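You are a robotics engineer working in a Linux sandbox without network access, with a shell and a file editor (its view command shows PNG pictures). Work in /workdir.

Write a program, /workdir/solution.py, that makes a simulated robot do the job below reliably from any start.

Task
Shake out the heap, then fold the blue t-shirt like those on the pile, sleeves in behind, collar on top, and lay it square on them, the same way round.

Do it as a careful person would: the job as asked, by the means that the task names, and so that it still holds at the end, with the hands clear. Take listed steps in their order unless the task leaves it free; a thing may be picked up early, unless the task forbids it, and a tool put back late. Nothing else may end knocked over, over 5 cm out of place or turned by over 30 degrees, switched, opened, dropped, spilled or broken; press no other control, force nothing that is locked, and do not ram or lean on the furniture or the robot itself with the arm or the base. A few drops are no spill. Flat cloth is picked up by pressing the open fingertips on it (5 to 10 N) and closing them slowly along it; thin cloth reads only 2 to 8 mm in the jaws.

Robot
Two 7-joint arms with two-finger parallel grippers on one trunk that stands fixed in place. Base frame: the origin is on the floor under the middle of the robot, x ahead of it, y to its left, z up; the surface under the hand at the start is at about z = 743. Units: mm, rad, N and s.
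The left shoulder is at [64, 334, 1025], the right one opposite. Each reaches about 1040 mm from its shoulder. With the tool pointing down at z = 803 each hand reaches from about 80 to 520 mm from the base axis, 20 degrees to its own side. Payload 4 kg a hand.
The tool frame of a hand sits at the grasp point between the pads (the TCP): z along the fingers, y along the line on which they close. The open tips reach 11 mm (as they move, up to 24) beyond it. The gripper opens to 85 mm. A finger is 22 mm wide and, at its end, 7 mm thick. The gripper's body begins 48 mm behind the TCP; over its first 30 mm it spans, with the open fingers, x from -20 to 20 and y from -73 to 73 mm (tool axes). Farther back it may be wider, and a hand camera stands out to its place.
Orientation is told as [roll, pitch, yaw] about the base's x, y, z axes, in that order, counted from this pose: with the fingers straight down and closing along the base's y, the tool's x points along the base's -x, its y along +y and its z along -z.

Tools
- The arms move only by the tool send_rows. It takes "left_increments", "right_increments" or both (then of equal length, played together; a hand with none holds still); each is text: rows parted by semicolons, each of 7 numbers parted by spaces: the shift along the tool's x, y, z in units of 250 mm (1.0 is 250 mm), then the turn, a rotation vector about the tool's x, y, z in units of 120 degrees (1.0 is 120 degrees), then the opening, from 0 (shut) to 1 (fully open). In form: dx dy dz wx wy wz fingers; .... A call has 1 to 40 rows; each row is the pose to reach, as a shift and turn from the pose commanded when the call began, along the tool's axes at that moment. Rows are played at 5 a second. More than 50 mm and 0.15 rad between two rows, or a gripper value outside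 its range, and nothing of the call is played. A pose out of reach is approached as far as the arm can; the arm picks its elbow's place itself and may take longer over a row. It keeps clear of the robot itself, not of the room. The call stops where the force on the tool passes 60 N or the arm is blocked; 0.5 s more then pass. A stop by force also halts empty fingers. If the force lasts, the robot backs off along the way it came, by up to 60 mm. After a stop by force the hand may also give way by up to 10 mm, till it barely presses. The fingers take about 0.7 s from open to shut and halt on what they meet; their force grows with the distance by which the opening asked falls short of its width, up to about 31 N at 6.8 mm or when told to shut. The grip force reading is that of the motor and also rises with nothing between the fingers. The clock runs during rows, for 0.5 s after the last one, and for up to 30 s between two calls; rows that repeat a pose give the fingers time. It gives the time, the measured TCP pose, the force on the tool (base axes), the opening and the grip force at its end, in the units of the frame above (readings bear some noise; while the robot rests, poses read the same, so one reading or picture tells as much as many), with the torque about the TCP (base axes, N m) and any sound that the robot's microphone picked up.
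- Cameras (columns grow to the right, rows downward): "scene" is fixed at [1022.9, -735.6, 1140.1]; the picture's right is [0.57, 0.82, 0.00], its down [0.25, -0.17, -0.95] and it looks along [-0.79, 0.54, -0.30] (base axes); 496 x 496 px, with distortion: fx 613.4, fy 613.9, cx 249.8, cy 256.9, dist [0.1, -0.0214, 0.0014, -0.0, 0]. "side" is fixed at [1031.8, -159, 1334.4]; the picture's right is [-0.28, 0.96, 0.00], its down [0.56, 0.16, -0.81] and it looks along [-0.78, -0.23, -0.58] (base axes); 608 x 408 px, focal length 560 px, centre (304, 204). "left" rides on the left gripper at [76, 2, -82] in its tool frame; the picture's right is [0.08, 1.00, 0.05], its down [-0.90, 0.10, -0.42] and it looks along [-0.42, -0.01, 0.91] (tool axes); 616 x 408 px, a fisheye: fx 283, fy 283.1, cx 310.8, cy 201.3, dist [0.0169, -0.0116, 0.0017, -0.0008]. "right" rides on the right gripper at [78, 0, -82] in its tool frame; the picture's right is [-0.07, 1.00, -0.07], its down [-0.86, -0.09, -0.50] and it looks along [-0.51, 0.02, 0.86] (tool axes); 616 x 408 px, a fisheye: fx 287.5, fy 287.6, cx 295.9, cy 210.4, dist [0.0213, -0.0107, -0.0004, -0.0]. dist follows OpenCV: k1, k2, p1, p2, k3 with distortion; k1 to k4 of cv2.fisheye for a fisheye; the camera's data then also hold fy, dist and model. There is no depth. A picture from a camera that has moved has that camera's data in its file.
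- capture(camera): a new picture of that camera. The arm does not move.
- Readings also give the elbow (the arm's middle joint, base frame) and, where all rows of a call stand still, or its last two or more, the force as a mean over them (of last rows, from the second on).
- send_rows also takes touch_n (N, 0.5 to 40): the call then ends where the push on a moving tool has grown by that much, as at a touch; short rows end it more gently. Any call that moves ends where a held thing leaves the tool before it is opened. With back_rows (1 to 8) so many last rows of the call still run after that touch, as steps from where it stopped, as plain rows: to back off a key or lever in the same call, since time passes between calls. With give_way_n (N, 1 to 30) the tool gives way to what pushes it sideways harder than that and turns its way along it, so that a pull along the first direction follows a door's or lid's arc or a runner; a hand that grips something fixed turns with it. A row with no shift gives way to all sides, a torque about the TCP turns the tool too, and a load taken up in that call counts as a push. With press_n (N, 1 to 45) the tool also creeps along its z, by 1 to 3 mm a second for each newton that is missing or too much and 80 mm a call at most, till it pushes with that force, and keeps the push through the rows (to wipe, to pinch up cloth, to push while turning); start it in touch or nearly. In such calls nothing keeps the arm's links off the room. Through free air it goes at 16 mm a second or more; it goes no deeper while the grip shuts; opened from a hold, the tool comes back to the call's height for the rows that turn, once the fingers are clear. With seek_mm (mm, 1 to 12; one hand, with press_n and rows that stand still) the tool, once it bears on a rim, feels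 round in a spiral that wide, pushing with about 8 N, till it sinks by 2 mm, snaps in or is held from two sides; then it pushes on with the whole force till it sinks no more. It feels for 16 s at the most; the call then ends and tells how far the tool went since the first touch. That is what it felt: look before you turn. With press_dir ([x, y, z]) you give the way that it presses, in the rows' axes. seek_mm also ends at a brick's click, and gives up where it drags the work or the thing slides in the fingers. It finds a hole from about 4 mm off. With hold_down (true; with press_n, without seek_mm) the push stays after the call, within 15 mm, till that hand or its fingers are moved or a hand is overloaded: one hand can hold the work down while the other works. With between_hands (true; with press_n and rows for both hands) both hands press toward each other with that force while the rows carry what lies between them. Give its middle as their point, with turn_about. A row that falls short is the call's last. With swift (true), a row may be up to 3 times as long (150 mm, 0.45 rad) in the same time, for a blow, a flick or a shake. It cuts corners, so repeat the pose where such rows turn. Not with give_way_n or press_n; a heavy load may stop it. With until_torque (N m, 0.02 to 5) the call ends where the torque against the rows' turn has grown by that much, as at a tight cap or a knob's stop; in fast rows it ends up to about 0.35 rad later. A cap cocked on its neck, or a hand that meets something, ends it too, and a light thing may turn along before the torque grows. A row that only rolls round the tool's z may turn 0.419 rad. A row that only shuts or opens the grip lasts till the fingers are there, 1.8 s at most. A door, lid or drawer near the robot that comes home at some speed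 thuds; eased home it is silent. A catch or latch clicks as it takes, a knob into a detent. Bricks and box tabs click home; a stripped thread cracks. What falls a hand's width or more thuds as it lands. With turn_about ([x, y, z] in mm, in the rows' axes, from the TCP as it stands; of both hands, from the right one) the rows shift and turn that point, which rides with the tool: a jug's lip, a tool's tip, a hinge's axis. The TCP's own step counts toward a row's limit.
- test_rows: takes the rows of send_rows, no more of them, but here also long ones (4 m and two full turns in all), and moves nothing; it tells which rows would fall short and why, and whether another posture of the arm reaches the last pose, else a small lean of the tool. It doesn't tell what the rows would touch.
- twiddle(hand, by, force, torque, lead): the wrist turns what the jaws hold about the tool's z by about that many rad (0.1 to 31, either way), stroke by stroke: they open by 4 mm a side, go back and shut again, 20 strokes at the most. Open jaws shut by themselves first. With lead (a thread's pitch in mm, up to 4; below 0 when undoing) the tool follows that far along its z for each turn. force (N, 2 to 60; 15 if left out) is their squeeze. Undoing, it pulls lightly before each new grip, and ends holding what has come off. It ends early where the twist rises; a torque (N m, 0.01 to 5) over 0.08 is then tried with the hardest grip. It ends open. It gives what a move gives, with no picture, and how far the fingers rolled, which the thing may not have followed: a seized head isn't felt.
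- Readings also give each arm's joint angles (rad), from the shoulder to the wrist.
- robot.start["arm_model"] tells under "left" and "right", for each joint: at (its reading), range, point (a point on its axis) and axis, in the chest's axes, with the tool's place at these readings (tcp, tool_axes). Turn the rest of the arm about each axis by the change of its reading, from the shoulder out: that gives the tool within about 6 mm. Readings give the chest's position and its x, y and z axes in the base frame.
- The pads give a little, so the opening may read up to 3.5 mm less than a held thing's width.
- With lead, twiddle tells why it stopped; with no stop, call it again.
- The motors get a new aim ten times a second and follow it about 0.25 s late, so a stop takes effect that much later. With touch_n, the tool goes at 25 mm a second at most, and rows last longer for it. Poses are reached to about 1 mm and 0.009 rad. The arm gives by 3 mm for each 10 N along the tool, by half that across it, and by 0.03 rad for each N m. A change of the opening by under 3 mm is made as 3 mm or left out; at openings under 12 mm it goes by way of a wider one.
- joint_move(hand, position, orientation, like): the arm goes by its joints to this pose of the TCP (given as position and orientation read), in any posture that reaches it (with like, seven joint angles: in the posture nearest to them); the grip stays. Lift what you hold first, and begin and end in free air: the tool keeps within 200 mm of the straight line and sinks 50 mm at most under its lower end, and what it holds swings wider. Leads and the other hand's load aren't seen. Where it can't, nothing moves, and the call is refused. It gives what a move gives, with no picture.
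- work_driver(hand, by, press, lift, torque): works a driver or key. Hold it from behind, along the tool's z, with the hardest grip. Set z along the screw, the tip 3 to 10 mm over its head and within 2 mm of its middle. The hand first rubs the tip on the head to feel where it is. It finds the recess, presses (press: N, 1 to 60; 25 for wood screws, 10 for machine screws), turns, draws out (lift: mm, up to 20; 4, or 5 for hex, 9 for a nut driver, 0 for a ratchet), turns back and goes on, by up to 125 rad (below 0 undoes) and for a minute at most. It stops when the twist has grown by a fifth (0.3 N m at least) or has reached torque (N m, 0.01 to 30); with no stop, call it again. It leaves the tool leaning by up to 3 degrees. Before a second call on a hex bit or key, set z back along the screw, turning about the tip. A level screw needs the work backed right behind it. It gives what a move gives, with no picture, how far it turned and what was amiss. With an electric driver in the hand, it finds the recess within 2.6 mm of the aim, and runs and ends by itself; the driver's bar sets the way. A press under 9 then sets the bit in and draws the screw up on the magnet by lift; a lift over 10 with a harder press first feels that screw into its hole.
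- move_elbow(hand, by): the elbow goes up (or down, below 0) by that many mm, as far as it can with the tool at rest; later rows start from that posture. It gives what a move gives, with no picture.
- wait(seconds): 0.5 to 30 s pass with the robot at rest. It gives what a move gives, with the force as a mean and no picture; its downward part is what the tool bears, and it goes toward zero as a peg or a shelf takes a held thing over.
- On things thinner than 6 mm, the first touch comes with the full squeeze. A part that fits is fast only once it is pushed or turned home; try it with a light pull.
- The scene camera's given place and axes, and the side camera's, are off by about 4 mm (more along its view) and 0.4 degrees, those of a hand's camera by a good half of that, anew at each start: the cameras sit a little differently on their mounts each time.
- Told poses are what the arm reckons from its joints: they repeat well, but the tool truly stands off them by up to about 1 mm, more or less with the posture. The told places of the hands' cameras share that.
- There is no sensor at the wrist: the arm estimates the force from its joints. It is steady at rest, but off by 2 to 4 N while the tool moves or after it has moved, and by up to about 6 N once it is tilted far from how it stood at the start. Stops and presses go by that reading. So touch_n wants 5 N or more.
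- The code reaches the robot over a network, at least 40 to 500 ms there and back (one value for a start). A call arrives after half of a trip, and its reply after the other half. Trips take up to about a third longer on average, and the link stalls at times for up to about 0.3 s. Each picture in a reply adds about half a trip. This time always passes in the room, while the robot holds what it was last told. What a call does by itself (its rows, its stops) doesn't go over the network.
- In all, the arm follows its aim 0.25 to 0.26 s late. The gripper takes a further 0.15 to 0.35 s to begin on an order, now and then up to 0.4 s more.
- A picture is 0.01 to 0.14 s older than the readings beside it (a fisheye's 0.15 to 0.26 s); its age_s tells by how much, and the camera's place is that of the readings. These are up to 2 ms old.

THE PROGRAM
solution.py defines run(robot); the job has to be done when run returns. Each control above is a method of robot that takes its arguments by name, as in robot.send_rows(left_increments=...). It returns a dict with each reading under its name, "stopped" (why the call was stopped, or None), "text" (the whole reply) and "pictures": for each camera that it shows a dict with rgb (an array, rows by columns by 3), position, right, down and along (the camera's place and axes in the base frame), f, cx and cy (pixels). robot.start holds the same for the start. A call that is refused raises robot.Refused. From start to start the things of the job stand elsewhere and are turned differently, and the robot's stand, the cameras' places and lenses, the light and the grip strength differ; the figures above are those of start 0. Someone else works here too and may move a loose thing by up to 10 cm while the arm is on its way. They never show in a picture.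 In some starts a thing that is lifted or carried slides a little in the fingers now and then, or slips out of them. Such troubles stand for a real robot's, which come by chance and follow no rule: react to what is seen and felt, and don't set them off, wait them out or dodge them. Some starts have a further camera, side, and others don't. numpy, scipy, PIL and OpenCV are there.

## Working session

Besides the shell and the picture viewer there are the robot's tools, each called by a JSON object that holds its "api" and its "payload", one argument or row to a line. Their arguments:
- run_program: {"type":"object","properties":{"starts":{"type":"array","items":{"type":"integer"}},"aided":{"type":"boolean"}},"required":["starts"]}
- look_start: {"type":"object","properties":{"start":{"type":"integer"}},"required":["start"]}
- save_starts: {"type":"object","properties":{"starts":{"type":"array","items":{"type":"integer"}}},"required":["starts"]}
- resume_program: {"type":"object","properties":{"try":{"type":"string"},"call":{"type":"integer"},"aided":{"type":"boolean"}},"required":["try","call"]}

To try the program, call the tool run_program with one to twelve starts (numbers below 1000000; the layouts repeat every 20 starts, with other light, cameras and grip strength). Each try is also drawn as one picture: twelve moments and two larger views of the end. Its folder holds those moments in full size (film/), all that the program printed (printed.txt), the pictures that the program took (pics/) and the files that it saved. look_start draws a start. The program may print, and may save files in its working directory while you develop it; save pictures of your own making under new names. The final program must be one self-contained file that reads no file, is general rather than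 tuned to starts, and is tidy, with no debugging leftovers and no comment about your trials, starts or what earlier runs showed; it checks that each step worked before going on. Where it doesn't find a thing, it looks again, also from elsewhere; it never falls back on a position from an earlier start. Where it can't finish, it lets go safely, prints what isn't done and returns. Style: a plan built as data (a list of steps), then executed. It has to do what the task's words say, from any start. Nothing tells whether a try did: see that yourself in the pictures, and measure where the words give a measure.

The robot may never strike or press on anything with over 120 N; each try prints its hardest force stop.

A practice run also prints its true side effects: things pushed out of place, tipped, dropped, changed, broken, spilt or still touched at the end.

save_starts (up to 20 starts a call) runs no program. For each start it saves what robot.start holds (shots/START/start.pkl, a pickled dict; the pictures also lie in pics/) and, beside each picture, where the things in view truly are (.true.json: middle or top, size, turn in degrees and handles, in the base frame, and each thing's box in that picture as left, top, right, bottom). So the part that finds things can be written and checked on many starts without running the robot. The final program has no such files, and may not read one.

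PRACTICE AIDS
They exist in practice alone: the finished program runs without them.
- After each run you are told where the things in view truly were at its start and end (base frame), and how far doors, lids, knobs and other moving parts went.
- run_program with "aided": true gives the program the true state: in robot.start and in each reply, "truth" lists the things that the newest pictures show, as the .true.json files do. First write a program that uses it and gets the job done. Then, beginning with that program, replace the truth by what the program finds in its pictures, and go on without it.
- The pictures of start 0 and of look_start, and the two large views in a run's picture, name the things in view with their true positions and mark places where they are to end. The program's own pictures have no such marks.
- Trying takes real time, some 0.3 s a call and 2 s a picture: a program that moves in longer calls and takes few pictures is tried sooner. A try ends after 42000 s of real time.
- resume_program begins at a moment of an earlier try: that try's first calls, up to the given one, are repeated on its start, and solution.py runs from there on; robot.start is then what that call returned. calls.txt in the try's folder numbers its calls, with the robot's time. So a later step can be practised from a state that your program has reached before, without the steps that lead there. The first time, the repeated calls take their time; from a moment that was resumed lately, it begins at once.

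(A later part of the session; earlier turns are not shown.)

{"api": "run_program", "payload": {
  "starts": [60,62,63,64,66,67,68,70,72,73,74,75],
  "aided": true
}}

```text
start 60: the program ran to its end; ended at 328 s after 177 calls; force stops 0; side effects: none; picture: runs/019_start60/film.png
truly, at the start (base frame, mm): blue t-shirt middle [583.0, -372.0, 770.0], its own corners (two of the hem, then the upper outer ends) [[632.0, -416.0, 744.0], [644.0, -325.0, 744.0], [629.0, -288.0, 744.0], [587.0, -466.0, 744.0]], the middle of its top edge [503.0, -310.0, 744.0], 20% lying open; folded blue t-shirt middle [521.0, -49.0, 782.0], turned -111.0 degrees; folded blue t-shirt middle [527.0, -47.0, 761.0], turned -113.0 degrees; pile board middle [525.0, -48.0, 747.0], turned -112.0 degrees
truly, at the end (base frame, mm): blue t-shirt middle [570.0, -557.0, 758.0], its own corners (two of the hem, then the upper outer ends) [[482.0, -673.0, 745.0], [650.0, -787.0, 755.0], [504.0, -478.0, 757.0], [428.0, -407.0, 755.0]], the middle of its top edge [496.0, -461.0, 747.0], 44% lying open; folded blue t-shirt middle [521.0, -49.0, 782.0], turned -111.0 degrees
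Could not fold the hem up to the collar: a move was cut short.
Not done: fold the hem up to the collar; turn the shirt over onto the pile; smooth it and see that it lies square.

start 62: the program ran to its end; ended at 399 s after 185 calls; force stops 0; side effects: kite tee is still touched; picture: runs/019_start62/film.png
truly, at the start (base frame, mm): blue t-shirt middle [566.0, -388.0, 761.0], its own corners (two of the hem, then the upper outer ends) [[555.0, -453.0, 735.0], [638.0, -415.0, 735.0], [662.0, -382.0, 734.0], [489.0, -441.0, 734.0]], the middle of its top edge [577.0, -287.0, 735.0], 20% lying open; folded blue t-shirt middle [555.0, -16.0, 773.0], turned -78.0 degrees; folded blue t-shirt middle [564.0, -6.0, 751.0], turned -80.0 degrees; pile board middle [558.0, -12.0, 737.0], turned -79.0 degrees
truly, at the end (base frame, mm): blue t-shirt middle [549.0, -419.0, 759.0], its own corners (two of the hem, then the upper outer ends) [[543.0, -443.0, 747.0], [630.0, -415.0, 875.0], [474.0, -428.0, 776.0], [501.0, -413.0, 744.0]], the middle of its top edge [414.0, -499.0, 738.0], 33% lying open; folded blue t-shirt middle [555.0, -16.0, 773.0], turned -78.0 degrees; folded blue t-shirt middle [564.0, -6.0, 751.0], turned -80.0 degrees; pile board middle [558.0, -12.0, 737.0], turned -79.0 degrees; peg carton middle [623.0, -407.0, 509.0], turned -87.0 degrees; peg carton middle [619.0, -319.0, 509.0], turned -90.0 degrees; purple price tab middle [551.0, -409.0, 496.0], turned -88.0 degrees; peg carton middle [615.0, -231.0, 509.0], turned -85.0 degrees; teal price tab middle [547.0, -324.0, 496.0], turned -88.0 degrees; orange price tab middle [543.0, -239.0, 496.0], turned -88.0 degrees; display base middle [653.0, -574.0, 503.0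], turned -88.0 degrees; blue kit board middle [678.0, -573.0, 484.0], turned -88.0 degrees
Could not spread the shirt on its front: the shirt is not in the fingers.
Could not fold the hem up to the collar: a move was cut short.
While letting go: a move was cut short.
While letting go: a move was cut short.
While letting go: a move was cut short.
Not done: fold the hem up to the collar; turn the shirt over onto the pile; smooth it and see that it lies square.

start 63: the program ran to its end; ended at 362 s after 188 calls; force stops 0; side effects: kite tee is still touched; picture: runs/019_start63/film.png
truly, at the start (base frame, mm): blue t-shirt middle [595.0, -309.0, 775.0], its own corners (two of the hem, then the upper outer ends) [[620.0, -249.0, 749.0], [530.0, -268.0, 749.0], [500.0, -295.0, 749.0], [682.0, -275.0, 749.0]], the middle of its top edge [563.0, -406.0, 749.0], 20% lying open; folded blue t-shirt middle [594.0, -33.0, 787.0], turned -54.0 degrees; folded blue t-shirt middle [599.0, -31.0, 765.0], turned -55.0 degrees; pile board middle [596.0, -28.0, 751.0], turned -54.0 degrees
truly, at the end (base frame, mm): blue t-shirt middle [574.0, -471.0, 869.0], its own corners (two of the hem, then the upper outer ends) [[472.0, -524.0, 828.0], [590.0, -494.0, 976.0], [528.0, -464.0, 901.0], [586.0, -459.0, 891.0]], the middle of its top edge [553.0, -510.0, 958.0], 13% lying open; folded blue t-shirt middle [594.0, -33.0, 787.0], turned -54.0 degrees; folded blue t-shirt middle [599.0, -31.0, 765.0], turned -55.0 degrees; pile board middle [596.0, -28.0, 751.0], turned -54.0 degrees
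Could not turn the shirt over onto the pile: a move was cut short.
While letting go: a move was cut short.
While letting go: a move was cut short.
While letting go: a move was cut short.
Not done: turn the shirt over onto the pile; smooth it and see that it lies square.

start 64: the program ran to its end; ended at 298 s after 156 calls; force stops 0; side effects: none; picture: runs/019_start64/film.png
truly, at the start (base frame, mm): blue t-shirt middle [545.0, -377.0, 758.0], its own corners (two of the hem, then the upper outer ends) [[564.0, -315.0, 732.0], [476.0, -342.0, 732.0], [449.0, -372.0, 732.0], [628.0, -335.0, 732.0]], the middle of its top edge [522.0, -477.0, 732.0], 20% lying open; folded blue t-shirt middle [541.0, -91.0, 770.0], turned -94.0 degrees; folded blue t-shirt middle [549.0, -93.0, 749.0], turned -95.0 degrees; pile board middle [545.0, -89.0, 735.0], turned -95.0 degrees
truly, at the end (base frame, mm): blue t-shirt middle [547.0, -482.0, 740.0], its own corners (two of the hem, then the upper outer ends) [[724.0, -326.0, 756.0], [744.0, -406.0, 747.0], [464.0, -536.0, 766.0], [448.0, -479.0, 749.0]], the middle of its top edge [378.0, -571.0, 738.0], 53% lying open
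Could not fold in the second sleeve: the shirt is not in the fingers.
Not done: fold in the second sleeve; fold the hem up to the collar; turn the shirt over onto the pile; smooth it and see that it lies square.

start 66: the program ran to its end; ended at 428 s after 201 calls; force stops 0; side effects: none; picture: runs/019_start66/film.png
truly, at the start (base frame, mm): blue t-shirt middle [561.0, -424.0, 765.0], its own corners (two of the hem, then the upper outer ends) [[623.0, -402.0, 739.0], [549.0, -348.0, 739.0], [509.0, -343.0, 738.0], [645.0, -465.0, 738.0]], the middle of its top edge [468.0, -464.0, 739.0], 20% lying open; folded blue t-shirt middle [556.0, -69.0, 776.0], turned -103.0 degrees; folded blue t-shirt middle [563.0, -74.0, 755.0], turned -105.0 degrees; pile board middle [561.0, -67.0, 741.0], turned -104.0 degrees
truly, at the end (base frame, mm): blue t-shirt middle [483.0, -520.0, 751.0], its own corners (two of the hem, then the upper outer ends) [[386.0, -506.0, 769.0], [428.0, -603.0, 757.0], [489.0, -555.0, 748.0], [492.0, -519.0, 751.0]], the middle of its top edge [382.0, -579.0, 740.0], 29% lying open
Could not turn the shirt over onto the pile: a move was cut short.
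While letting go: a move was cut short.
While letting go: a move was cut short.
While letting go: a move was cut short.
Not done: turn the shirt over onto the pile; smooth it and see that it lies square.

start 67: the program ran to its end; ended at 336 s after 169 calls; force stops 0; side effects: none; picture: runs/019_start67/film.png
truly, at the start (base frame, mm): blue t-shirt middle [618.0, -300.0, 765.0], its own corners (two of the hem, then the upper outer ends) [[662.0, -252.0, 739.0], [571.0, -239.0, 739.0], [533.0, -253.0, 738.0], [711.0, -298.0, 738.0]], the middle of its top edge [554.0, -379.0, 739.0], 20% lying open; folded blue t-shirt middle [574.0, 83.0, 776.0], turned -91.0 degrees; folded blue t-shirt middle [582.0, 78.0, 755.0], turned -92.0 degrees; pile board middle [578.0, 86.0, 741.0], turned -92.0 degrees
truly, at the end (base frame, mm): blue t-shirt middle [560.0, 83.0, 804.0], its own corners (two of the hem, then the upper outer ends) [[654.0, 125.0, 797.0], [640.0, 10.0, 789.0], [549.0, 38.0, 816.0], [570.0, 134.0, 798.0]], the middle of its top edge [639.0, 82.0, 788.0], 25% lying open; folded blue t-shirt middle [574.0, 83.0, 776.0], turned -91.0 degrees; folded blue t-shirt middle [582.0, 78.0, 755.0], turned -92.0 degrees; pile board middle [578.0, 86.0, 741.0], turned -92.0 degrees
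Could not fold the hem up to the collar: the folded shirt is not the size of the others.
The shirt lies folded on the pile.

start 68: the program ran to its end; ended at 434 s after 209 calls; force stops 0; side effects: none; picture: runs/019_start68/film.png
truly, at the start (base frame, mm): blue t-shirt middle [525.0, -437.0, 768.0], its own corners (two of the hem, then the upper outer ends) [[518.0, -502.0, 742.0], [599.0, -459.0, 742.0], [620.0, -425.0, 742.0], [451.0, -494.0, 742.0]], the middle of its top edge [529.0, -335.0, 742.0], 20% lying open; folded blue t-shirt middle [573.0, -104.0, 780.0], turned -76.0 degrees; folded blue t-shirt middle [581.0, -97.0, 759.0], turned -78.0 degrees; pile board middle [576.0, -100.0, 745.0], turned -77.0 degrees
truly, at the end (base frame, mm): blue t-shirt middle [587.0, -519.0, 747.0], its own corners (two of the hem, then the upper outer ends) [[370.0, -476.0, 760.0], [475.0, -737.0, 763.0], [784.0, -666.0, 748.0], [558.0, -341.0, 742.0]], the middle of its top edge [760.0, -437.0, 742.0], 85% lying open
Could not spread the shirt on its front: the shirt does not come to lie flat.
Not done: spread the shirt on its front; fold in the first sleeve; fold in the second sleeve; fold the hem up to the collar; turn the shirt over onto the pile; smooth it and see that it lies square.

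start 70: the program ran to its end; ended at 522 s after 222 calls; force stops 0; side effects: none; picture: runs/019_start70/film.png
truly, at the start (base frame, mm): blue t-shirt middle [516.0, -454.0, 777.0], its own corners (two of the hem, then the upper outer ends) [[516.0, -519.0, 751.0], [592.0, -468.0, 751.0], [610.0, -431.0, 751.0], [449.0, -519.0, 751.0]], the middle of its top edge [509.0, -352.0, 751.0], 20% lying open; folded blue t-shirt middle [478.0, -99.0, 789.0], turned -97.0 degrees; folded blue t-shirt middle [485.0, -101.0, 767.0], turned -99.0 degrees; pile board middle [482.0, -97.0, 753.0], turned -98.0 degrees
truly, at the end (base frame, mm): blue t-shirt middle [467.0, -93.0, 813.0], its own corners (two of the hem, then the upper outer ends) [[575.0, -43.0, 801.0], [553.0, -162.0, 804.0], [498.0, -107.0, 804.0], [454.0, -82.0, 804.0]], the middle of its top edge [566.0, -100.0, 801.0], 28% lying open
Could not smooth it and see that it lies square: the shirt does not lie square on the pile.
Not done: smooth it and see that it lies square.

start 72: the program ran to its end; ended at 407 s after 215 calls; force stops 0; side effects: none; picture: runs/019_start72/film.png
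truly, at the start (base frame, mm): blue t-shirt middle [606.0, -329.0, 759.0], its own corners (two of the hem, then the upper outer ends) [[625.0, -391.0, 733.0], [683.0, -320.0, 733.0], [689.0, -280.0, 732.0], [561.0, -410.0, 732.0]], the middle of its top edge [570.0, -234.0, 733.0], 20% lying open; folded blue t-shirt middle [557.0, 19.0, 771.0], turned -76.0 degrees; folded blue t-shirt middle [565.0, 28.0, 749.0], turned -77.0 degrees; pile board middle [560.0, 22.0, 735.0], turned -76.0 degrees
truly, at the end (base frame, mm): blue t-shirt middle [633.0, -396.0, 736.0], its own corners (two of the hem, then the upper outer ends) [[413.0, -357.0, 741.0], [553.0, -591.0, 771.0], [788.0, -550.0, 732.0], [626.0, -142.0, 743.0]], the middle of its top edge [809.0, -313.0, 733.0], 84% lying open; folded blue t-shirt middle [557.0, 19.0, 771.0], turned -76.0 degrees; folded blue t-shirt middle [565.0, 28.0, 749.0], turned -77.0 degrees; pile board middle [560.0, 22.0, 735.0], turned -76.0 degrees
Could not spread the shirt on its front: the shirt does not come to lie flat.
Not done: spread the shirt on its front; fold in the first sleeve; fold in the second sleeve; fold the hem up to the collar; turn the shirt over onto the pile; smooth it and see that it lies square.

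start 73: the program ran to its end; ended at 600 s after 274 calls; force stops 0; side effects: none; picture: runs/019_start73/film.png
truly, at the start (base frame, mm): blue t-shirt middle [502.0, -464.0, 770.0], its own corners (two of the hem, then the upper outer ends) [[513.0, -399.0, 744.0], [430.0, -437.0, 744.0], [406.0, -470.0, 743.0], [579.0, -411.0, 743.0]], the middle of its top edge [491.0, -565.0, 744.0], 20% lying open; folded blue t-shirt middle [505.0, -153.0, 781.0], turned -83.0 degrees; folded blue t-shirt middle [515.0, -144.0, 760.0], turned -85.0 degrees; pile board middle [509.0, -150.0, 746.0], turned -84.0 degrees
truly, at the end (base frame, mm): blue t-shirt middle [499.0, -145.0, 805.0], its own corners (two of the hem, then the upper outer ends) [[593.0, -87.0, 809.0], [607.0, -173.0, 805.0], [507.0, -158.0, 797.0], [507.0, -96.0, 800.0]], the middle of its top edge [587.0, -130.0, 806.0], 27% lying open
Could not spread the shirt on its front: the shirt is not in the fingers.
Could not smooth it and see that it lies square: the shirt does not lie square on the pile.
Not done: smooth it and see that it lies square.

start 74: the program ran to its end; ended at 552 s after 274 calls; force stops 0; side effects: none; picture: runs/019_start74/film.png
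truly, at the start (base frame, mm): blue t-shirt middle [586.0, -378.0, 772.0], its own corners (two of the hem, then the upper outer ends) [[643.0, -345.0, 746.0], [560.0, -305.0, 746.0], [519.0, -308.0, 745.0], [676.0, -403.0, 745.0]], the middle of its top edge [502.0, -435.0, 746.0], 20% lying open; folded blue t-shirt middle [602.0, -93.0, 784.0], turned -58.0 degrees; folded blue t-shirt middle [607.0, -91.0, 762.0], turned -59.0 degrees; pile board middle [604.0, -88.0, 748.0], turned -58.0 degrees
truly, at the end (base frame, mm): blue t-shirt middle [601.0, -96.0, 811.0], its own corners (two of the hem, then the upper outer ends) [[649.0, 42.0, 798.0], [714.0, -102.0, 799.0], [585.0, -100.0, 814.0], [608.0, -126.0, 822.0]], the middle of its top edge [678.0, -51.0, 800.0], 27% lying open
Could not fold the hem up to the collar: the folded shirt is not the size of the others.
Could not smooth it and see that it lies square: a move was cut short.
While letting go: a move was cut short.
While letting go: a move was cut short.
Not done: smooth it and see that it lies square.

start 75: the program ran to its end; ended at 370 s after 185 calls; force stops 0; side effects: kite tee is still touched; picture: runs/019_start75/film.png
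truly, at the start (base frame, mm): blue t-shirt middle [615.0, -341.0, 765.0], its own corners (two of the hem, then the upper outer ends) [[669.0, -378.0, 739.0], [670.0, -286.0, 739.0], [650.0, -251.0, 738.0], [631.0, -433.0, 738.0]], the middle of its top edge [528.0, -288.0, 739.0], 20% lying open; folded blue t-shirt middle [488.0, 7.0, 776.0], turned -74.0 degrees; folded blue t-shirt middle [496.0, 17.0, 755.0], turned -76.0 degrees; pile board middle [491.0, 10.0, 741.0], turned -75.0 degrees
truly, at the end (base frame, mm): blue t-shirt middle [604.0, -421.0, 843.0], its own corners (two of the hem, then the upper outer ends) [[535.0, -525.0, 822.0], [616.0, -446.0, 978.0], [562.0, -423.0, 862.0], [568.0, -419.0, 800.0]], the middle of its top edge [589.0, -450.0, 939.0], 12% lying open; folded blue t-shirt middle [488.0, 7.0, 776.0], turned -74.0 degrees; folded blue t-shirt middle [496.0, 17.0, 755.0], turned -76.0 degrees; pile board middle [491.0, 10.0, 741.0], turned -75.0 degrees
Could not fold the hem up to the collar: the folded shirt is not the size of the others.
Could not turn the shirt over onto the pile: a move was cut short.
While letting go: a move was cut short.
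While letting go: a move was cut short.
While letting go: a move was cut short.
Not done: turn the shirt over onto the pile; smooth it and see that it lies square.
```

```bash
cd /workdir && cat dev/sum.sh && sh dev/sum.sh 019 | cut -c1-220 | head -150
```

```text
for d in /workdir/runs/$1*; do echo "== ${d##*/} $(grep -o ' R[0-9]* ' $d/log.txt | tail -1)"; grep -E '^(fit|HOLD|width|SETBACK|pair)' $d/log.txt | awk '/^fit/{printf "\n #%s m%.1f a%s %s",$2,$3,$4,substr($5,1,1)} /^pair/{sub(/.*\] /,""); f=$1} /^HOLD/{printf " >%s/%s f%d",$2,$3,f} /^width/{printf " w%d",$2} /^SETBACK/{printf " !%s",$NF}' | tr -d '\n' | sed 's/None//g'; echo; done
== 019_start60  R2777 
 #3 m21.0 a0.34 F >/0 f25 w348 #4 m18.1 a0.52 F >/1 f-98 w283 #5 m5.3 a0.90 F >4/2 f-40 w340 #6 m4.5 a0.93 F >0/3 f-82 w251 #7 m4.0 a0.95 F !short
== 019_start62  R2930 
 #3 m21.0 a0.37 F >/0 f32 !fingers #4 m24.8 a0.43 T >/0 f30 w461 #5 m12.1 a0.67 F >1/1 f28 w299 #6 m7.3 a0.84 F >4/2 f-50 w300 #7 m8.3 a0.84 F >0/3 f-80 w251 #8 m3.3 a0.96 F !short
== 019_start63  R3086 
 #3 m22.1 a0.29 F >trail/ f0 #4 m20.0 a0.35 F >/0 f38 w479 #5 m19.2 a0.64 F >/1 f88 w178 #6 m12.2 a0.62 F >/2 f120 w276 #7 m6.2 a0.91 F >0/3 f-71 w251 #8 m5.5 a0.89 F >0/4 f26 w251 #9 m4.1 a0.93 F !short
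== 019_start64  R2281 
 #3 m23.6 a0.27 F >/0 f19 w368 #4 m23.9 a0.40 F >/1 f91 w286 #5 m10.8 a0.73 T >1/2 f25 w285 #6 m7.5 a0.87 T >0/3 f34 w251 #7 m4.6 a0.94 F !fingers
== 019_start66  R3191 
 #3 m23.1 a0.27 F >/0 f34 w309 #4 m17.1 a0.44 F >/1 f27 w379 #5 m21.2 a0.43 F >/2 f91 w283 #6 m9.4 a0.80 T >1/3 f36 w293 #7 m5.3 a0.89 T >0/4 f22 w251 #8 m3.9 a0.94 F !short
== 019_start67  R2726 
 #3 m22.4 a0.27 F >/0 f23 w349 #4 m20.0 a0.47 F >/1 f86 w289 #5 m6.0 a0.86 T >0/2 f35 w251 #6 m4.5 a0.91 F !others
== 019_start68  R3162 
 #3 m24.7 a0.34 T >/0 f26 w442 #4 m25.1 a0.55 T >/1 f85 w205 #5 m16.6 a0.57 T >/2 f31 w206 #6 m13.7 a0.68 T >1/3 f34 w214 #7 m11.7 a0.74 T >1/4 f33 w223 #8 m10.9 a0.78 T >2/5 f50 w300 #9 m7.6 a0.87 F >0/6 f48 w251 #10 m7
== 019_start70  R3746 
 #3 m21.9 a0.31 F >/0 f26 w407 #4 m22.7 a0.54 T >/1 f92 w206 #5 m14.6 a0.63 T >1/2 f31 w187 #6 m15.8 a0.62 T >/3 f-50 w251 #7 m14.2 a0.79 T >2/4 f97 w297 #8 m8.7 a0.85 F >0/5 f29 w255 #9 m4.8 a0.94 F !pile
== 019_start72  R3117 
 #3 m24.1 a0.34 T >/0 f42 w424 #4 m23.5 a0.49 T >/1 f70 w301 #5 m17.5 a0.72 F >/2 f40 w380 #6 m16.5 a0.75 F >/3 f-22 w295 #7 m13.7 a0.78 T >3/4 f-60 w309 #8 m11.6 a0.85 T >1/5 f-59 w243 #9 m8.4 a0.86 T >0/6 f25 w251 #10 
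== 019_start73  R4407 
 #3 m21.9 a0.33 F >/0 f30 !fingers #4 m23.8 a0.29 F >/0 f28 w461 #5 m22.2 a0.39 F >trail/ f28 #6 m22.5 a0.27 F >trail/ f28 #7 m21.9 a0.33 F >trail/ f28 #8 m20.5 a0.41 F >/0 f25 w458 #9 m20.2 a0.60 T >/1 f63 w333 #10 m10.
== 019_start74  R3999 
 #3 m22.4 a0.33 F >trail/ f0 #4 m23.4 a0.37 T >/0 f23 w464 #5 m23.7 a0.49 T >/1 f32 w447 #6 m24.2 a0.49 T >/2 f47 w348 #7 m10.3 a0.84 F >2/3 f-68 w267 #8 m9.4 a0.83 F >1/4 f3 w236 #9 m11.3 a0.79 T >2/5 f32 w288 #10 m5.6 
== 019_start75  R2972 
 #3 m21.8 a0.30 F >/0 f26 w379 #4 m20.1 a0.51 F >/1 f-96 w287 #5 m5.4 a0.89 F >4/2 f-47 w311 #6 m4.3 a0.95 F >0/3 f-80 w251 #7 m4.5 a0.96 F !others !short
```

```bash
cd /workdir && sed -n 1,520p dev/main.py
```

```text
"""Shakes out a t-shirt, folds it like those on the pile and lays it square on them.

The heap is shaken and spread until its outline is that of a shirt lying on its front.
The sleeves and the hem are folded onto its back, and the packet is turned over onto the pile.
Lengths are in mm and angles in rad, in the base frame.
"""
from collections import namedtuple
from itertools import permutations
import pickle, time  # DEV

import cv2
import numpy as np
from scipy import ndimage
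from scipy.spatial import cKDTree
from scipy.spatial.transform import Rotation as Rot
np.set_printoptions(precision=1, suppress=True, linewidth=200)  # DEV
T0 = time.time()  # DEV
def note(*a):  # DEV
    with open('log.txt', 'a') as f: print(*[f'{v:.2f}' if isinstance(v, float) else v for v in a], file=f)  # DEV

# The robot.
HANDS = ('left', 'right')
UP = np.array([0.0, 0.0, 1.0])
DOWN = np.diag([-1.0, 1.0, -1.0])
UPPER_ARM, FOREARM, WRIST = 420.8, 314.4, 309.5
OPEN = 85.0
THINNEST = 0.8          # shut jaws read more than this when they hold cloth
NEAREST_X = 355.0       # the left hand stays this far ahead, clear of the right arm,
LIFTING_X = 490.0       # and goes out this far as it rises
SPLAY = 0.48            # the left hand leans away by this much where the hands work close together
PRESS = 1.3             # fingertips are aimed this far into the table for a pinch
# Sections of a hand: distance behind the TCP, half depth, half width when shut, share of the opening.
HAND_SECTIONS = ((-15, 12, 10, 0.5), (20, 14, 22, 0.5), (50, 22, 35, 0.5), (85, 40, 66, 0),
                 (120, 46, 48, 0), (160, 48, 48, 0), (200, 48, 48, 0))

# The table, and the grid onto which pictures are mapped.
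NOMINAL_TABLE = 743.0
BOARD_RIM = 33.0
CELL = 2.0
MAP_X, MAP_Y = np.meshgrid(np.arange(1150, 150, -CELL), np.arange(350, -1250, -CELL), indexing='ij')
MAP = np.stack([MAP_X, MAP_Y], -1)
WORK_AREA = (MAP_X > 380) & (MAP_X < 1000) & (MAP_Y < 100) & (MAP_Y > -1100)
SEARCH_SPOTS = ((450, -750), (450, -430), (550, -150), (550, 50), (750, -350), (750, -700))

# The shirt: u runs to the right of its middle as seen from the front, v up from the hem.
HEM, CUFF, SEAM, SHOULDER, NECK, MOTIF = (150, 0), (247, 325), (138, 393), (122, 399), (0, 424), (0, 310)
HALF = np.array([HEM, (154, 255), (198, 240), CUFF, SEAM, (66, 420), (55, 435), (25, 424)], float)
PATTERN = np.vstack([HALF, HALF[::-1] * (-1, 1)])
SLEEVE_GRIP = 316       # the v at which a sleeve is taken to be folded in
FACING = 0.5            # cloth is laid out along this heading, so the left hand reaches both its ends


def mirror(point):
    return -point[0], point[1]


# Where the left and the right hand may take a shirt whose outline misses the pattern by no more than misfit.
# The first hold lays it on its front with the collar near; the others bring an earlier one into reach.
Hold = namedtuple('Hold', 'left right misfit', defaults=[16.3])
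BY_SHOULDERS, BY_HEM = Hold(mirror(SHOULDER), SHOULDER, 9.0), Hold(mirror(HEM), HEM)
HOLDS = (BY_SHOULDERS, BY_HEM, Hold(mirror(SHOULDER), SHOULDER), Hold(HEM, CUFF), Hold(CUFF, HEM),
         Hold(mirror(CUFF), mirror(HEM)), Hold(SHOULDER, mirror(SHOULDER), 10.0), Hold(HEM, mirror(HEM)),
         Hold(SHOULDER, mirror(SHOULDER)), Hold(mirror(HEM), mirror(CUFF)))


class Setback(Exception):
    """A step did not come out as meant."""


# ---------------------------------------------------------------- geometry

def unit(v):
    return np.asarray(v, float) / (np.linalg.norm(v) + 1e-12)


def heading(a):
    return np.array([np.cos(a), np.sin(a)])


def angle(v):
    return float(np.arctan2(v[1], v[0]))


def wrap(a, period=2 * np.pi):
    return (a + period / 2) % period - period / 2


def across(v):
    return np.array([-v[1], v[0]])


def at(xy, z):
    return np.array([xy[0], xy[1], z], float)


def distance(a, b):
    return np.linalg.norm(np.subtract(a, b), axis=-1)


def resample(polygon, step):
    ring = np.vstack([polygon, polygon[:1]])
    s = np.r_[0, np.cumsum(distance(ring[1:], ring[:-1]))]
    return np.column_stack([np.interp(np.arange(0, s[-1], step), s, c) for c in ring.T])


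class Frame:
    """Axes on the table: v along the direction, u to the left of it."""

    def __init__(self, origin, direction):
        self.origin, self.direction = np.asarray(origin, float), direction
        self.ahead = heading(direction)
        self.left = across(self.ahead)

    def place(self, u, v):
        return self.origin + self.left * u + self.ahead * v

    def local(self, xy):
        return (xy - self.origin) @ self.left, (xy - self.origin) @ self.ahead


class Box(Frame):
    """The smallest rectangle round some points, with its v axis nearest to a given direction."""

    def __init__(self, points, direction):
        centre, _, degrees = cv2.minAreaRect(points.astype('f4'))
        super().__init__(centre, wrap(direction + wrap(np.radians(degrees) - direction, np.pi / 2)))
        self.points = points
        self.width, self.length = (np.ptp(c) for c in self.local(points))

    def beyond(self, xy):
        u, v = self.local(xy)
        return np.maximum(abs(u) - self.width / 2, abs(v) - self.length / 2)


# ---------------------------------------------------------------- arms

class Pose(namedtuple('Pose', 'p lean turn gap')):
    """The TCP, the way the fingers lean from straight down, the heading of the tool's x, the opening."""

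    @property
    def axes(self):
        swing = Rot.from_rotvec([self.lean[1], -self.lean[0], 0])
        return (swing * Rot.from_euler('z', self.turn + np.pi)).as_matrix() @ DOWN

    @property
    def tips(self):
        """The middle between the fingertips, at the height of their lowest corner."""
        axes = self.axes
        out = 24 - 57 * (1 - np.sqrt(1 - ((self.gap / 2 - 6) / 57) ** 2))
        return self.p + axes[:, 2] * out - UP * (11 * abs(axes[2, 0]) + (self.gap / 2 + 7) * abs(axes[2, 1]))

    def shifted(self, by):
        return self._replace(p=self.p + by)

    def opened(self, gap):
        """Another opening, with the fingertips staying where they are."""
        other = self._replace(gap=gap)
        return other.shifted(self.tips - other.tips)


class Arms:
    """Moves both hands through absolute poses."""

    def __init__(self, robot):
        self.robot = robot
        self.reading = start = robot.start
        self.shoulder, self.pose = {}, {}
        self.gripping = ()
        for hand in HANDS:
            self.shoulder[hand] = np.add(start['chest position'], start['arm_model'][hand]['point'][1])
            wound = start[hand + '_joint angles'][6] * (1 if hand == 'right' else -1)
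            turn = self.bearing(hand, np.array(start[hand + '_position'])) + wound
            self.pose[hand] = Pose(None, None, turn, min(start[hand + '_gripper_width'], OPEN))
            self.sync(hand)

    def sync(self, hand):
        axes = Rot.from_euler('xyz', self.reading[hand + '_orientation']).as_matrix() @ DOWN
        lean = unit(axes[:2, 2]) * np.arccos(np.clip(-axes[2, 2], -1, 1))
        turn = angle(Rot.from_rotvec([-lean[1], lean[0], 0]).apply(axes[:, 0]))
        old = self.pose[hand]
        self.pose[hand] = Pose(np.array(self.reading[hand + '_position']), lean, old.turn + wrap(turn - old.turn), old.gap)

    def holds(self, hand):
        return self.pose[hand].gap == 0 and self.reading[hand + '_gripper_width'] > THINNEST

    def bearing(self, hand, point):
        return angle(point[:2] - self.shoulder[hand][:2])

    def reaches(self, hand, pose):
        """Whether the wrist is in range and, with the elbow up, not bent too far."""
        fingers = pose.axes[:, 2]
        wrist = pose.p - WRIST * fingers - self.shoulder[hand]
        far = np.linalg.norm(wrist)
        if not 270 < far < 718:
            return False
        slant = np.arccos((FOREARM ** 2 + far ** 2 - UPPER_ARM ** 2) / (2 * FOREARM * far))
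        out = wrist / far
        return np.arccos((out * np.cos(slant) - unit(UP - out * out[2]) * np.sin(slant)) @ fingers) < 1.9

    def reach(self, hand, tips, turn=None, lean=(0.0, 0.0), gap=0.0):
        """The pose with the fingertips there, leaning outward as little as the arm allows."""
        bearing = self.bearing(hand, tips)
        turn = bearing if turn is None else np.clip(turn, bearing - 2.3, bearing + 2.3)
        for more in np.arange(0, 1.9, 0.02):
            pose = Pose(np.zeros(3), lean + heading(bearing) * more, turn, gap)
            pose = pose.shifted(tips - pose.tips)
            if self.reaches(hand, pose):
                return pose
        note('unreachable', hand, tips)  # DEV
        raise Setback('a place is out of reach')

    def rows(self, paths):
        texts = {}
        for hand, path in paths.items():
            back = self.pose[hand].axes.T
            rows = [(*(back @ (q.p - self.pose[hand].p) / 250),
                     *(Rot.from_matrix(back @ q.axes).as_rotvec() / np.radians(120)), q.gap / OPEN) for q in path]
            texts[hand + '_increments'] = '; '.join(' '.join(f'{v:.5f}' for v in row) for row in rows)
        return texts

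    def route(self, way, step):
        """Rows through a list of stations, each of which gives a pose for the same hands."""
        paths = {hand: [self.pose[hand]] for hand in way[0]}
        for station in way:
            legs = [(path, path[-1], station[hand]) for hand, path in paths.items()]
            count = int(np.ceil(max(max(distance(a.p, b.p) / step, 1,
                                        np.hypot(distance(a.lean, b.lean) * 1.2, b.turn - a.turn) / 0.12)
                                    for _, a, b in legs)))
            for path, a, b in legs:
                path += [Pose(*(x + (y - x) * (i + 1) / count for x, y in zip(a, b))) for i in range(count)]
        return {hand: path[1:] for hand, path in paths.items()}

    def play(self, paths, **options):
        for first in range(0, max(map(len, paths.values())), 40):
            part = {hand: path[first:first + 40] for hand, path in paths.items()}
            self.reading = self.robot.send_rows(**self.rows(part), **options)
            self.pose.update({hand: path[-1] for hand, path in part.items()})
            stopped = self.reading['stopped']
            short = max(distance(self.reading[hand + '_position'], self.pose[hand].p) for hand in part) > 15
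            r = self.reading  # DEV
            note(f"  {r['clock']:.0f} R{time.time()-T0:.0f}", *[f"{h[0]}{np.round(self.pose[h].tips).astype(int).tolist()} e{distance(r[h+'_position'], self.pose[h].p):.0f} F{r[h+'_force'][2]} w{r[h+'_gripper_width']} J{r[h+'_joint angles'][2]:.1f},{r[h+'_joint angles'][5]:.1f},{r[h+'_joint angles'][6]:.1f}" for h in part], r['text'][:300].replace('\n', ' ') if short and 'touch_n' not in options else (stopped or '')[:90])  # DEV
            if stopped or short:
                for hand in part:
                    self.sync(hand)
            if not all(self.holds(hand) for hand in self.gripping):
                raise Setback('the shirt is not in the fingers')
            if stopped and 'touch_n' in options:
                return True
            if stopped or short:
                raise Setback('a move was cut short')
        return False

    def move(self, *way, step=44.0, rest=0, **options):
        """Goes through the stations and tells whether a touch ended the move."""
        return self.play(self.route(way + way[-1:] * rest, step), **options)

    def untwist(self, hand):
        """Brings an arm whose wrist has flipped over back into its usual posture."""
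        if self.reading[hand + '_joint angles'][5] < 0:
            usual = [-self.bearing(hand, self.pose[hand].p), 0.2, 0.0, 1.6, 0.0, 1.3, 0.0]
            self.reading = self.robot.joint_move(hand=hand, position=self.reading[hand + '_position'],
                                                 orientation=self.reading[hand + '_orientation'], like=usual)
            note('untwist', hand, self.reading[hand + '_joint angles'], self.reading['stopped'])  # DEV
            self.sync(hand)

    def can_move(self, *way):
        paths = {hand: [station[hand] for station in way] for hand in way[0]}
        try:
            text = self.robot.test_rows(**self.rows(paths))['text']
        except self.robot.Refused as refusal:
            text = str(refusal)
        if 'every row is in reach' not in text: note('cannot', text[:300])  # DEV
        return 'every row is in reach' in text

    def pinch(self, poses, toward=(0, 0)):
        """Sets the open fingertips on the cloth and shuts them along it, toward one finger if asked."""
        self.move(raised(poses, 70), raised(poses, 35), rest=2)
        paths = {}
        for hand, pose in poses.items():
            self.sync(hand)
            paths[hand] = [pose.shifted(UP * height) for height in (14, 4, 0)]
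            for i, gap in enumerate([*np.linspace(pose.gap, 0, 7)[1:], 0]):
                # The slight twist keeps a row from waiting for the fingers.
                twisted = pose.opened(gap)._replace(turn=pose.turn + 0.008 * (1 - i % 2))
                paths[hand].append(twisted.shifted(at(toward, 0) * (pose.gap - gap) / 2))
        self.play(paths)
        if not all(self.holds(hand) for hand in poses):
            self.move({hand: self.pose[hand]._replace(gap=pose.gap) for hand, pose in poses.items()}, raised(poses, 70))
            raise Setback('the fingers missed the cloth')
        self.gripping = tuple(poses)

    def release(self, *way, **options):
        self.gripping = ()
        self.move(*way, **options)

    def let_go(self, hand):
        opened = self.pose[hand].opened(45)
        clear = opened.tips + UP * 100
        if hand == 'left':
            clear[0] = max(clear[0], LIFTING_X)
        self.release({hand: opened}, {hand: self.reach(hand, clear, opened.turn, opened.lean, opened.gap)})


def raised(poses, height):
    return {hand: pose.shifted(UP * height) for hand, pose in poses.items()}


class Pair:
    """Both hands as one bar, which faces at right angles to the line between them."""

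    def __init__(self, arms, splay=0.0):
        self.arms, self.splay = arms, {'left': splay, 'right': 0.0}
        left, right = (arms.pose[hand].tips[:2] for hand in HANDS)
        self.centre, self.width, self.facing = (left + right) / 2, distance(left, right), facing_of(left, right)
        self.turn = {hand: arms.pose[hand].turn - self.facing for hand in HANDS}

    def at(self, centre, z, facing, pitch=0.0, gap=0.0):
        bar = Frame(centre, facing)
        return {hand: self.arms.reach(hand, at(bar.place(side * self.width / 2, 0), z), facing + self.turn[hand],
                                      bar.ahead * pitch - bar.left * self.splay[hand], gap)
                for hand, side in zip(HANDS, (1, -1))}


def facing_of(left, right):
    return wrap(angle(left - right) - np.pi / 2)


# ---------------------------------------------------------------- pictures

def to_cell(xy):
    return tuple(np.clip(np.round((MAP[0, 0, i] - xy[..., i]) / CELL).astype(int), 0, MAP.shape[i] - 1) for i in (0, 1))


def contour(mask):
    ring = max(cv2.findContours(mask.astype('u1'), cv2.RETR_EXTERNAL, cv2.CHAIN_APPROX_NONE)[0], key=len)[:, 0]
    return ndimage.gaussian_filter1d(MAP[ring[:, 1], ring[:, 0]], 1.0, axis=0, mode='wrap')


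def area(mask):
    return mask.sum() * CELL ** 2


def patches(mask, least):
    """The connected parts of a mask with at least that area, the largest first."""
    labels, _ = ndimage.label(mask)
    sizes = np.bincount(labels.ravel())[1:] * CELL ** 2
    return [labels == i + 1 for i in np.argsort(-sizes) if sizes[i] >= least]


def is_blue(colour):
    return ndimage.binary_opening(colour[..., 2] > 1.73 * colour[..., 0])


def is_motif(colour):
    return ndimage.binary_opening(colour[..., 0] > 1.6 * colour[..., 2])


class Picture:
    """A picture of the right hand's camera."""

    def __init__(self, arms):
        reply = arms.robot.capture(camera='right')
        self.camera, self.tool = reply['pictures']['right'], arms.pose['right']
        self.eye = np.array(self.camera['position'])
        self.truth = reply.get('truth')  # DEV

    def flatten(self, z, pile=None):
        """Its colours on the grid at that height, as shares of the table's, and how steeply each cell is seen."""
        camera = self.camera
        rays = np.dstack([MAP, np.full(MAP_X.shape, z)]) - self.eye
        x, y, depth = (rays @ camera[name] for name in ('right', 'down', 'along'))
        off = np.hypot(x, y) + 1e-9
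        theta = np.arctan2(off, depth)
        scale = theta * np.polyval([*camera['dist'][::-1], 1], theta ** 2) / off
        column, row = camera['f'] * x * scale + camera['cx'], camera['fy'] * y * scale + camera['cy']
        rows, columns = camera['rgb'].shape[:2]
        seen = (theta < 1.0) & (column > 2) & (column < columns - 3) & (row > 2) & (row < rows - 3)
        seen &= ~self.behind_fingers(rays)
        if pile:
            for height in (z, pile.top):
                seen &= pile.box.beyond(self.eye[:2] + rays[..., :2] * (self.eye[2] - height) / (self.eye[2] - z)) > 16
        colour = cv2.remap(camera['rgb'], column.astype('f4'), row.astype('f4'), cv2.INTER_LINEAR) + 6.0
        return colour / np.median(colour[seen & WORK_AREA], axis=0), seen * -rays[..., 2] / np.linalg.norm(rays, axis=-1)

    def behind_fingers(self, rays):
        axes, half = self.tool.axes, self.tool.gap / 2
        eye, rays = (self.eye - self.tool.p) @ axes, rays @ axes
        hidden = np.zeros(MAP_X.shape, bool)
        for face in (14, -14):
            share = (face - eye[0]) / np.minimum(rays[..., 0], -1e-6)
            y, z = abs(eye[1] + share * rays[..., 1]), eye[2] + share * rays[..., 2]
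            hidden |= (share < 1) & (z < 15) & (y < half + 16 + np.clip(-5 - z, 0, 45)) & ((y > half - 5) | (z < -22))
        return hidden


def mosaic(views):
    """Flattened pictures as one, each cell taken from where it is seen most steeply."""
    weights = [steep[..., None] ** 24 for _, steep in views]
    colour = (sum(view[0] * weight for view, weight in zip(views, weights)) + 1e-30) / (sum(weights) + 1e-30)
    return colour, np.max([steep for _, steep in views], axis=0)


def find_table_edge(colour, steep):
    """The near edge of the table, as a frame whose v runs onto the table."""
    shade = np.log(colour)
    change = np.linalg.norm(np.roll(shade, 2, 0) - np.roll(shade, -2, 0), axis=-1)
    seen = ndimage.binary_erosion(steep > 0, iterations=2)
    y = np.arange(-900, -100, 8.0)
    lines = []
    for x in np.arange(226, 450, 2.0):
        for slope in np.arange(-0.2, 0.2, 0.005):
            cells = to_cell(np.column_stack([x + slope * (y + 500), y]))
            sample = np.sort(change[cells][seen[cells]])
            if len(sample) > 30 and sample[len(sample) * 3 // 10] > 0.06:
                lines.append((sample[len(sample) * 3 // 10], x, slope))
    if not lines:
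        return None
    outermost = max(x for _, x, _ in lines)
    _, x, slope = max(line for line in lines if line[1] > outermost - 16)
    return Frame((x, -500), -np.arctan(slope))


Pile = namedtuple('Pile', 'box top motif')


def find_folded(picture, z):
    """The rectangle and the middle of the motif of a folded shirt whose top is near that height."""
    colour, _ = picture.flatten(z)
    found = []
    cloth = ndimage.binary_fill_holes(ndimage.binary_closing(is_blue(colour), iterations=5))
    for patch in patches(ndimage.binary_opening(cloth, iterations=2), 20000):
        motif = patches(patch & is_motif(colour), 800)
        box = Box(contour(patch), 0.0)
        if motif and area(patch) > 0.82 * box.width * box.length:
            found.append((area(patch) / (box.width * box.length), patch, box, MAP[motif[0]].mean(0)))
    if not found:
        return None
    _, patch, box, motif = max(found, key=lambda entry: entry[0])
    inside = ndimage.binary_erosion(patch, iterations=3)

    def pale_tail(direction):
        """The motif has a pale string, which hangs away from the collar."""
        u, v = Frame(motif, direction).local(MAP)
        red = colour[..., 0][inside & (abs(u) < 18) & (v < -54) & (v > -95)]
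        return np.percentile(red, 95) if len(red) else 0

    return Box(contour(patch), max(box.direction + np.arange(4) * np.pi / 2, key=pale_tail)), motif


Fit = namedtuple('Fit', 'misfit matrix collar')


class Shirt:
    """The shirt as it is seen lying on the table."""

    def __init__(self, mask, colour):
        self.mask = mask
        self.points, self.outline = MAP[mask], contour(mask)
        self.centre = self.points.mean(0)
        self.openness = area(mask) / cv2.contourArea(PATTERN.astype('f4'))
        motif = mask & is_motif(colour)
        self.face_up = area(motif) > 400
        self.motif = MAP[motif].mean(0) if self.face_up else None

    def corners(self):
        disc = cv2.getStructuringElement(cv2.MORPH_ELLIPSE, (35, 35)).astype('f4')
        filled = cv2.filter2D(self.mask.astype('f4'), -1, disc / disc.sum())[to_cell(self.outline)]
        filled = ndimage.gaussian_filter1d(filled, 2.0, mode='wrap')
        sharpest = filled == ndimage.minimum_filter1d(filled, 41, mode='wrap')
        return list(self.outline[sharpest & (filled < max(0.39, filled.min() + 0.04))])

    def edge_point(self, near, outward):
        """Where the cloth ends on a line through a point."""
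        u, v = Frame(near, angle(outward)).local(self.points)
        along = np.sort(v[(abs(u) < 8) & (abs(v) < 70)])
        if len(along) < 4:
            raise Setback('an edge of the shirt is not where it should be')
        return near + outward * (along[-4:].mean() + 1)

    def corner_grip(self, corner):
        """The place, the closing direction and the opening for pinching up a corner."""
        inward = unit(self.points[distance(self.points, corner) < 45].mean(0) - corner)
        return corner + inward * 20, across(inward), 50.0

    def pattern_grip(self, fit, point):
        """The same for a point of the pattern."""
        if point[1] == SHOULDER[1]:
            up = fit.collar.ahead
            return self.edge_point(fit.collar.place(0, point[1] - NECK[1]) + unit(fit.matrix[0]) * point[0], up) - up * 9, up, 38.0
        place = np.array([*point, 1]) @ fit.matrix
        outward = unit(np.array([np.sign(point[0]), -1 if point[1] == HEM[1] else 0]) @ fit.matrix[:2])
        away = distance(self.outline, place)
        near = self.outline[away < away.min() + 50]
        return self.corner_grip(near[np.argmax(near @ outward)])

    def half_widths(self, frame, side, stations):
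        u, v = frame.local(self.points)
        return np.array([np.max(side * u[abs(v - station) < 12], initial=0) for station in stations])

    def find_collar(self, matrix):
        """The frame in which the pattern's collar and shoulders best match the outline."""
        top = resample(PATTERN, 4)
        top = top[top[:, 1] > 405] - NECK
        miss = np.ones(MAP_X.shape)
        miss[to_cell(self.outline)] = 0
        miss = np.minimum(ndimage.distance_transform_edt(miss) * CELL, 12)
        guess = np.array([*NECK, 1]) @ matrix
        near = self.outline[np.argsort(distance(self.outline, guess))[:70]]
        found = []
        for direction in angle(matrix[1]) + np.arange(-0.4, 0.41, 0.04):
            axes = Frame((0, 0), direction)
            spots = np.vstack([near + axes.ahead * v for v in range(-6, 7, 2)])
            mean = miss[to_cell(spots[:, None] + top @ np.array([axes.left, axes.ahead]))].mean(1)
            mean += (distance(spots, guess) / 40) ** 2
            found.append((mean.min(), Frame(spots[mean.argmin()], direction)))
        return min(found, key=lambda entry: entry[0])[1]

    def fit(self):
        """The affine map from the pattern to the table that suits the outline best."""
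        tree = cKDTree(self.outline)
```

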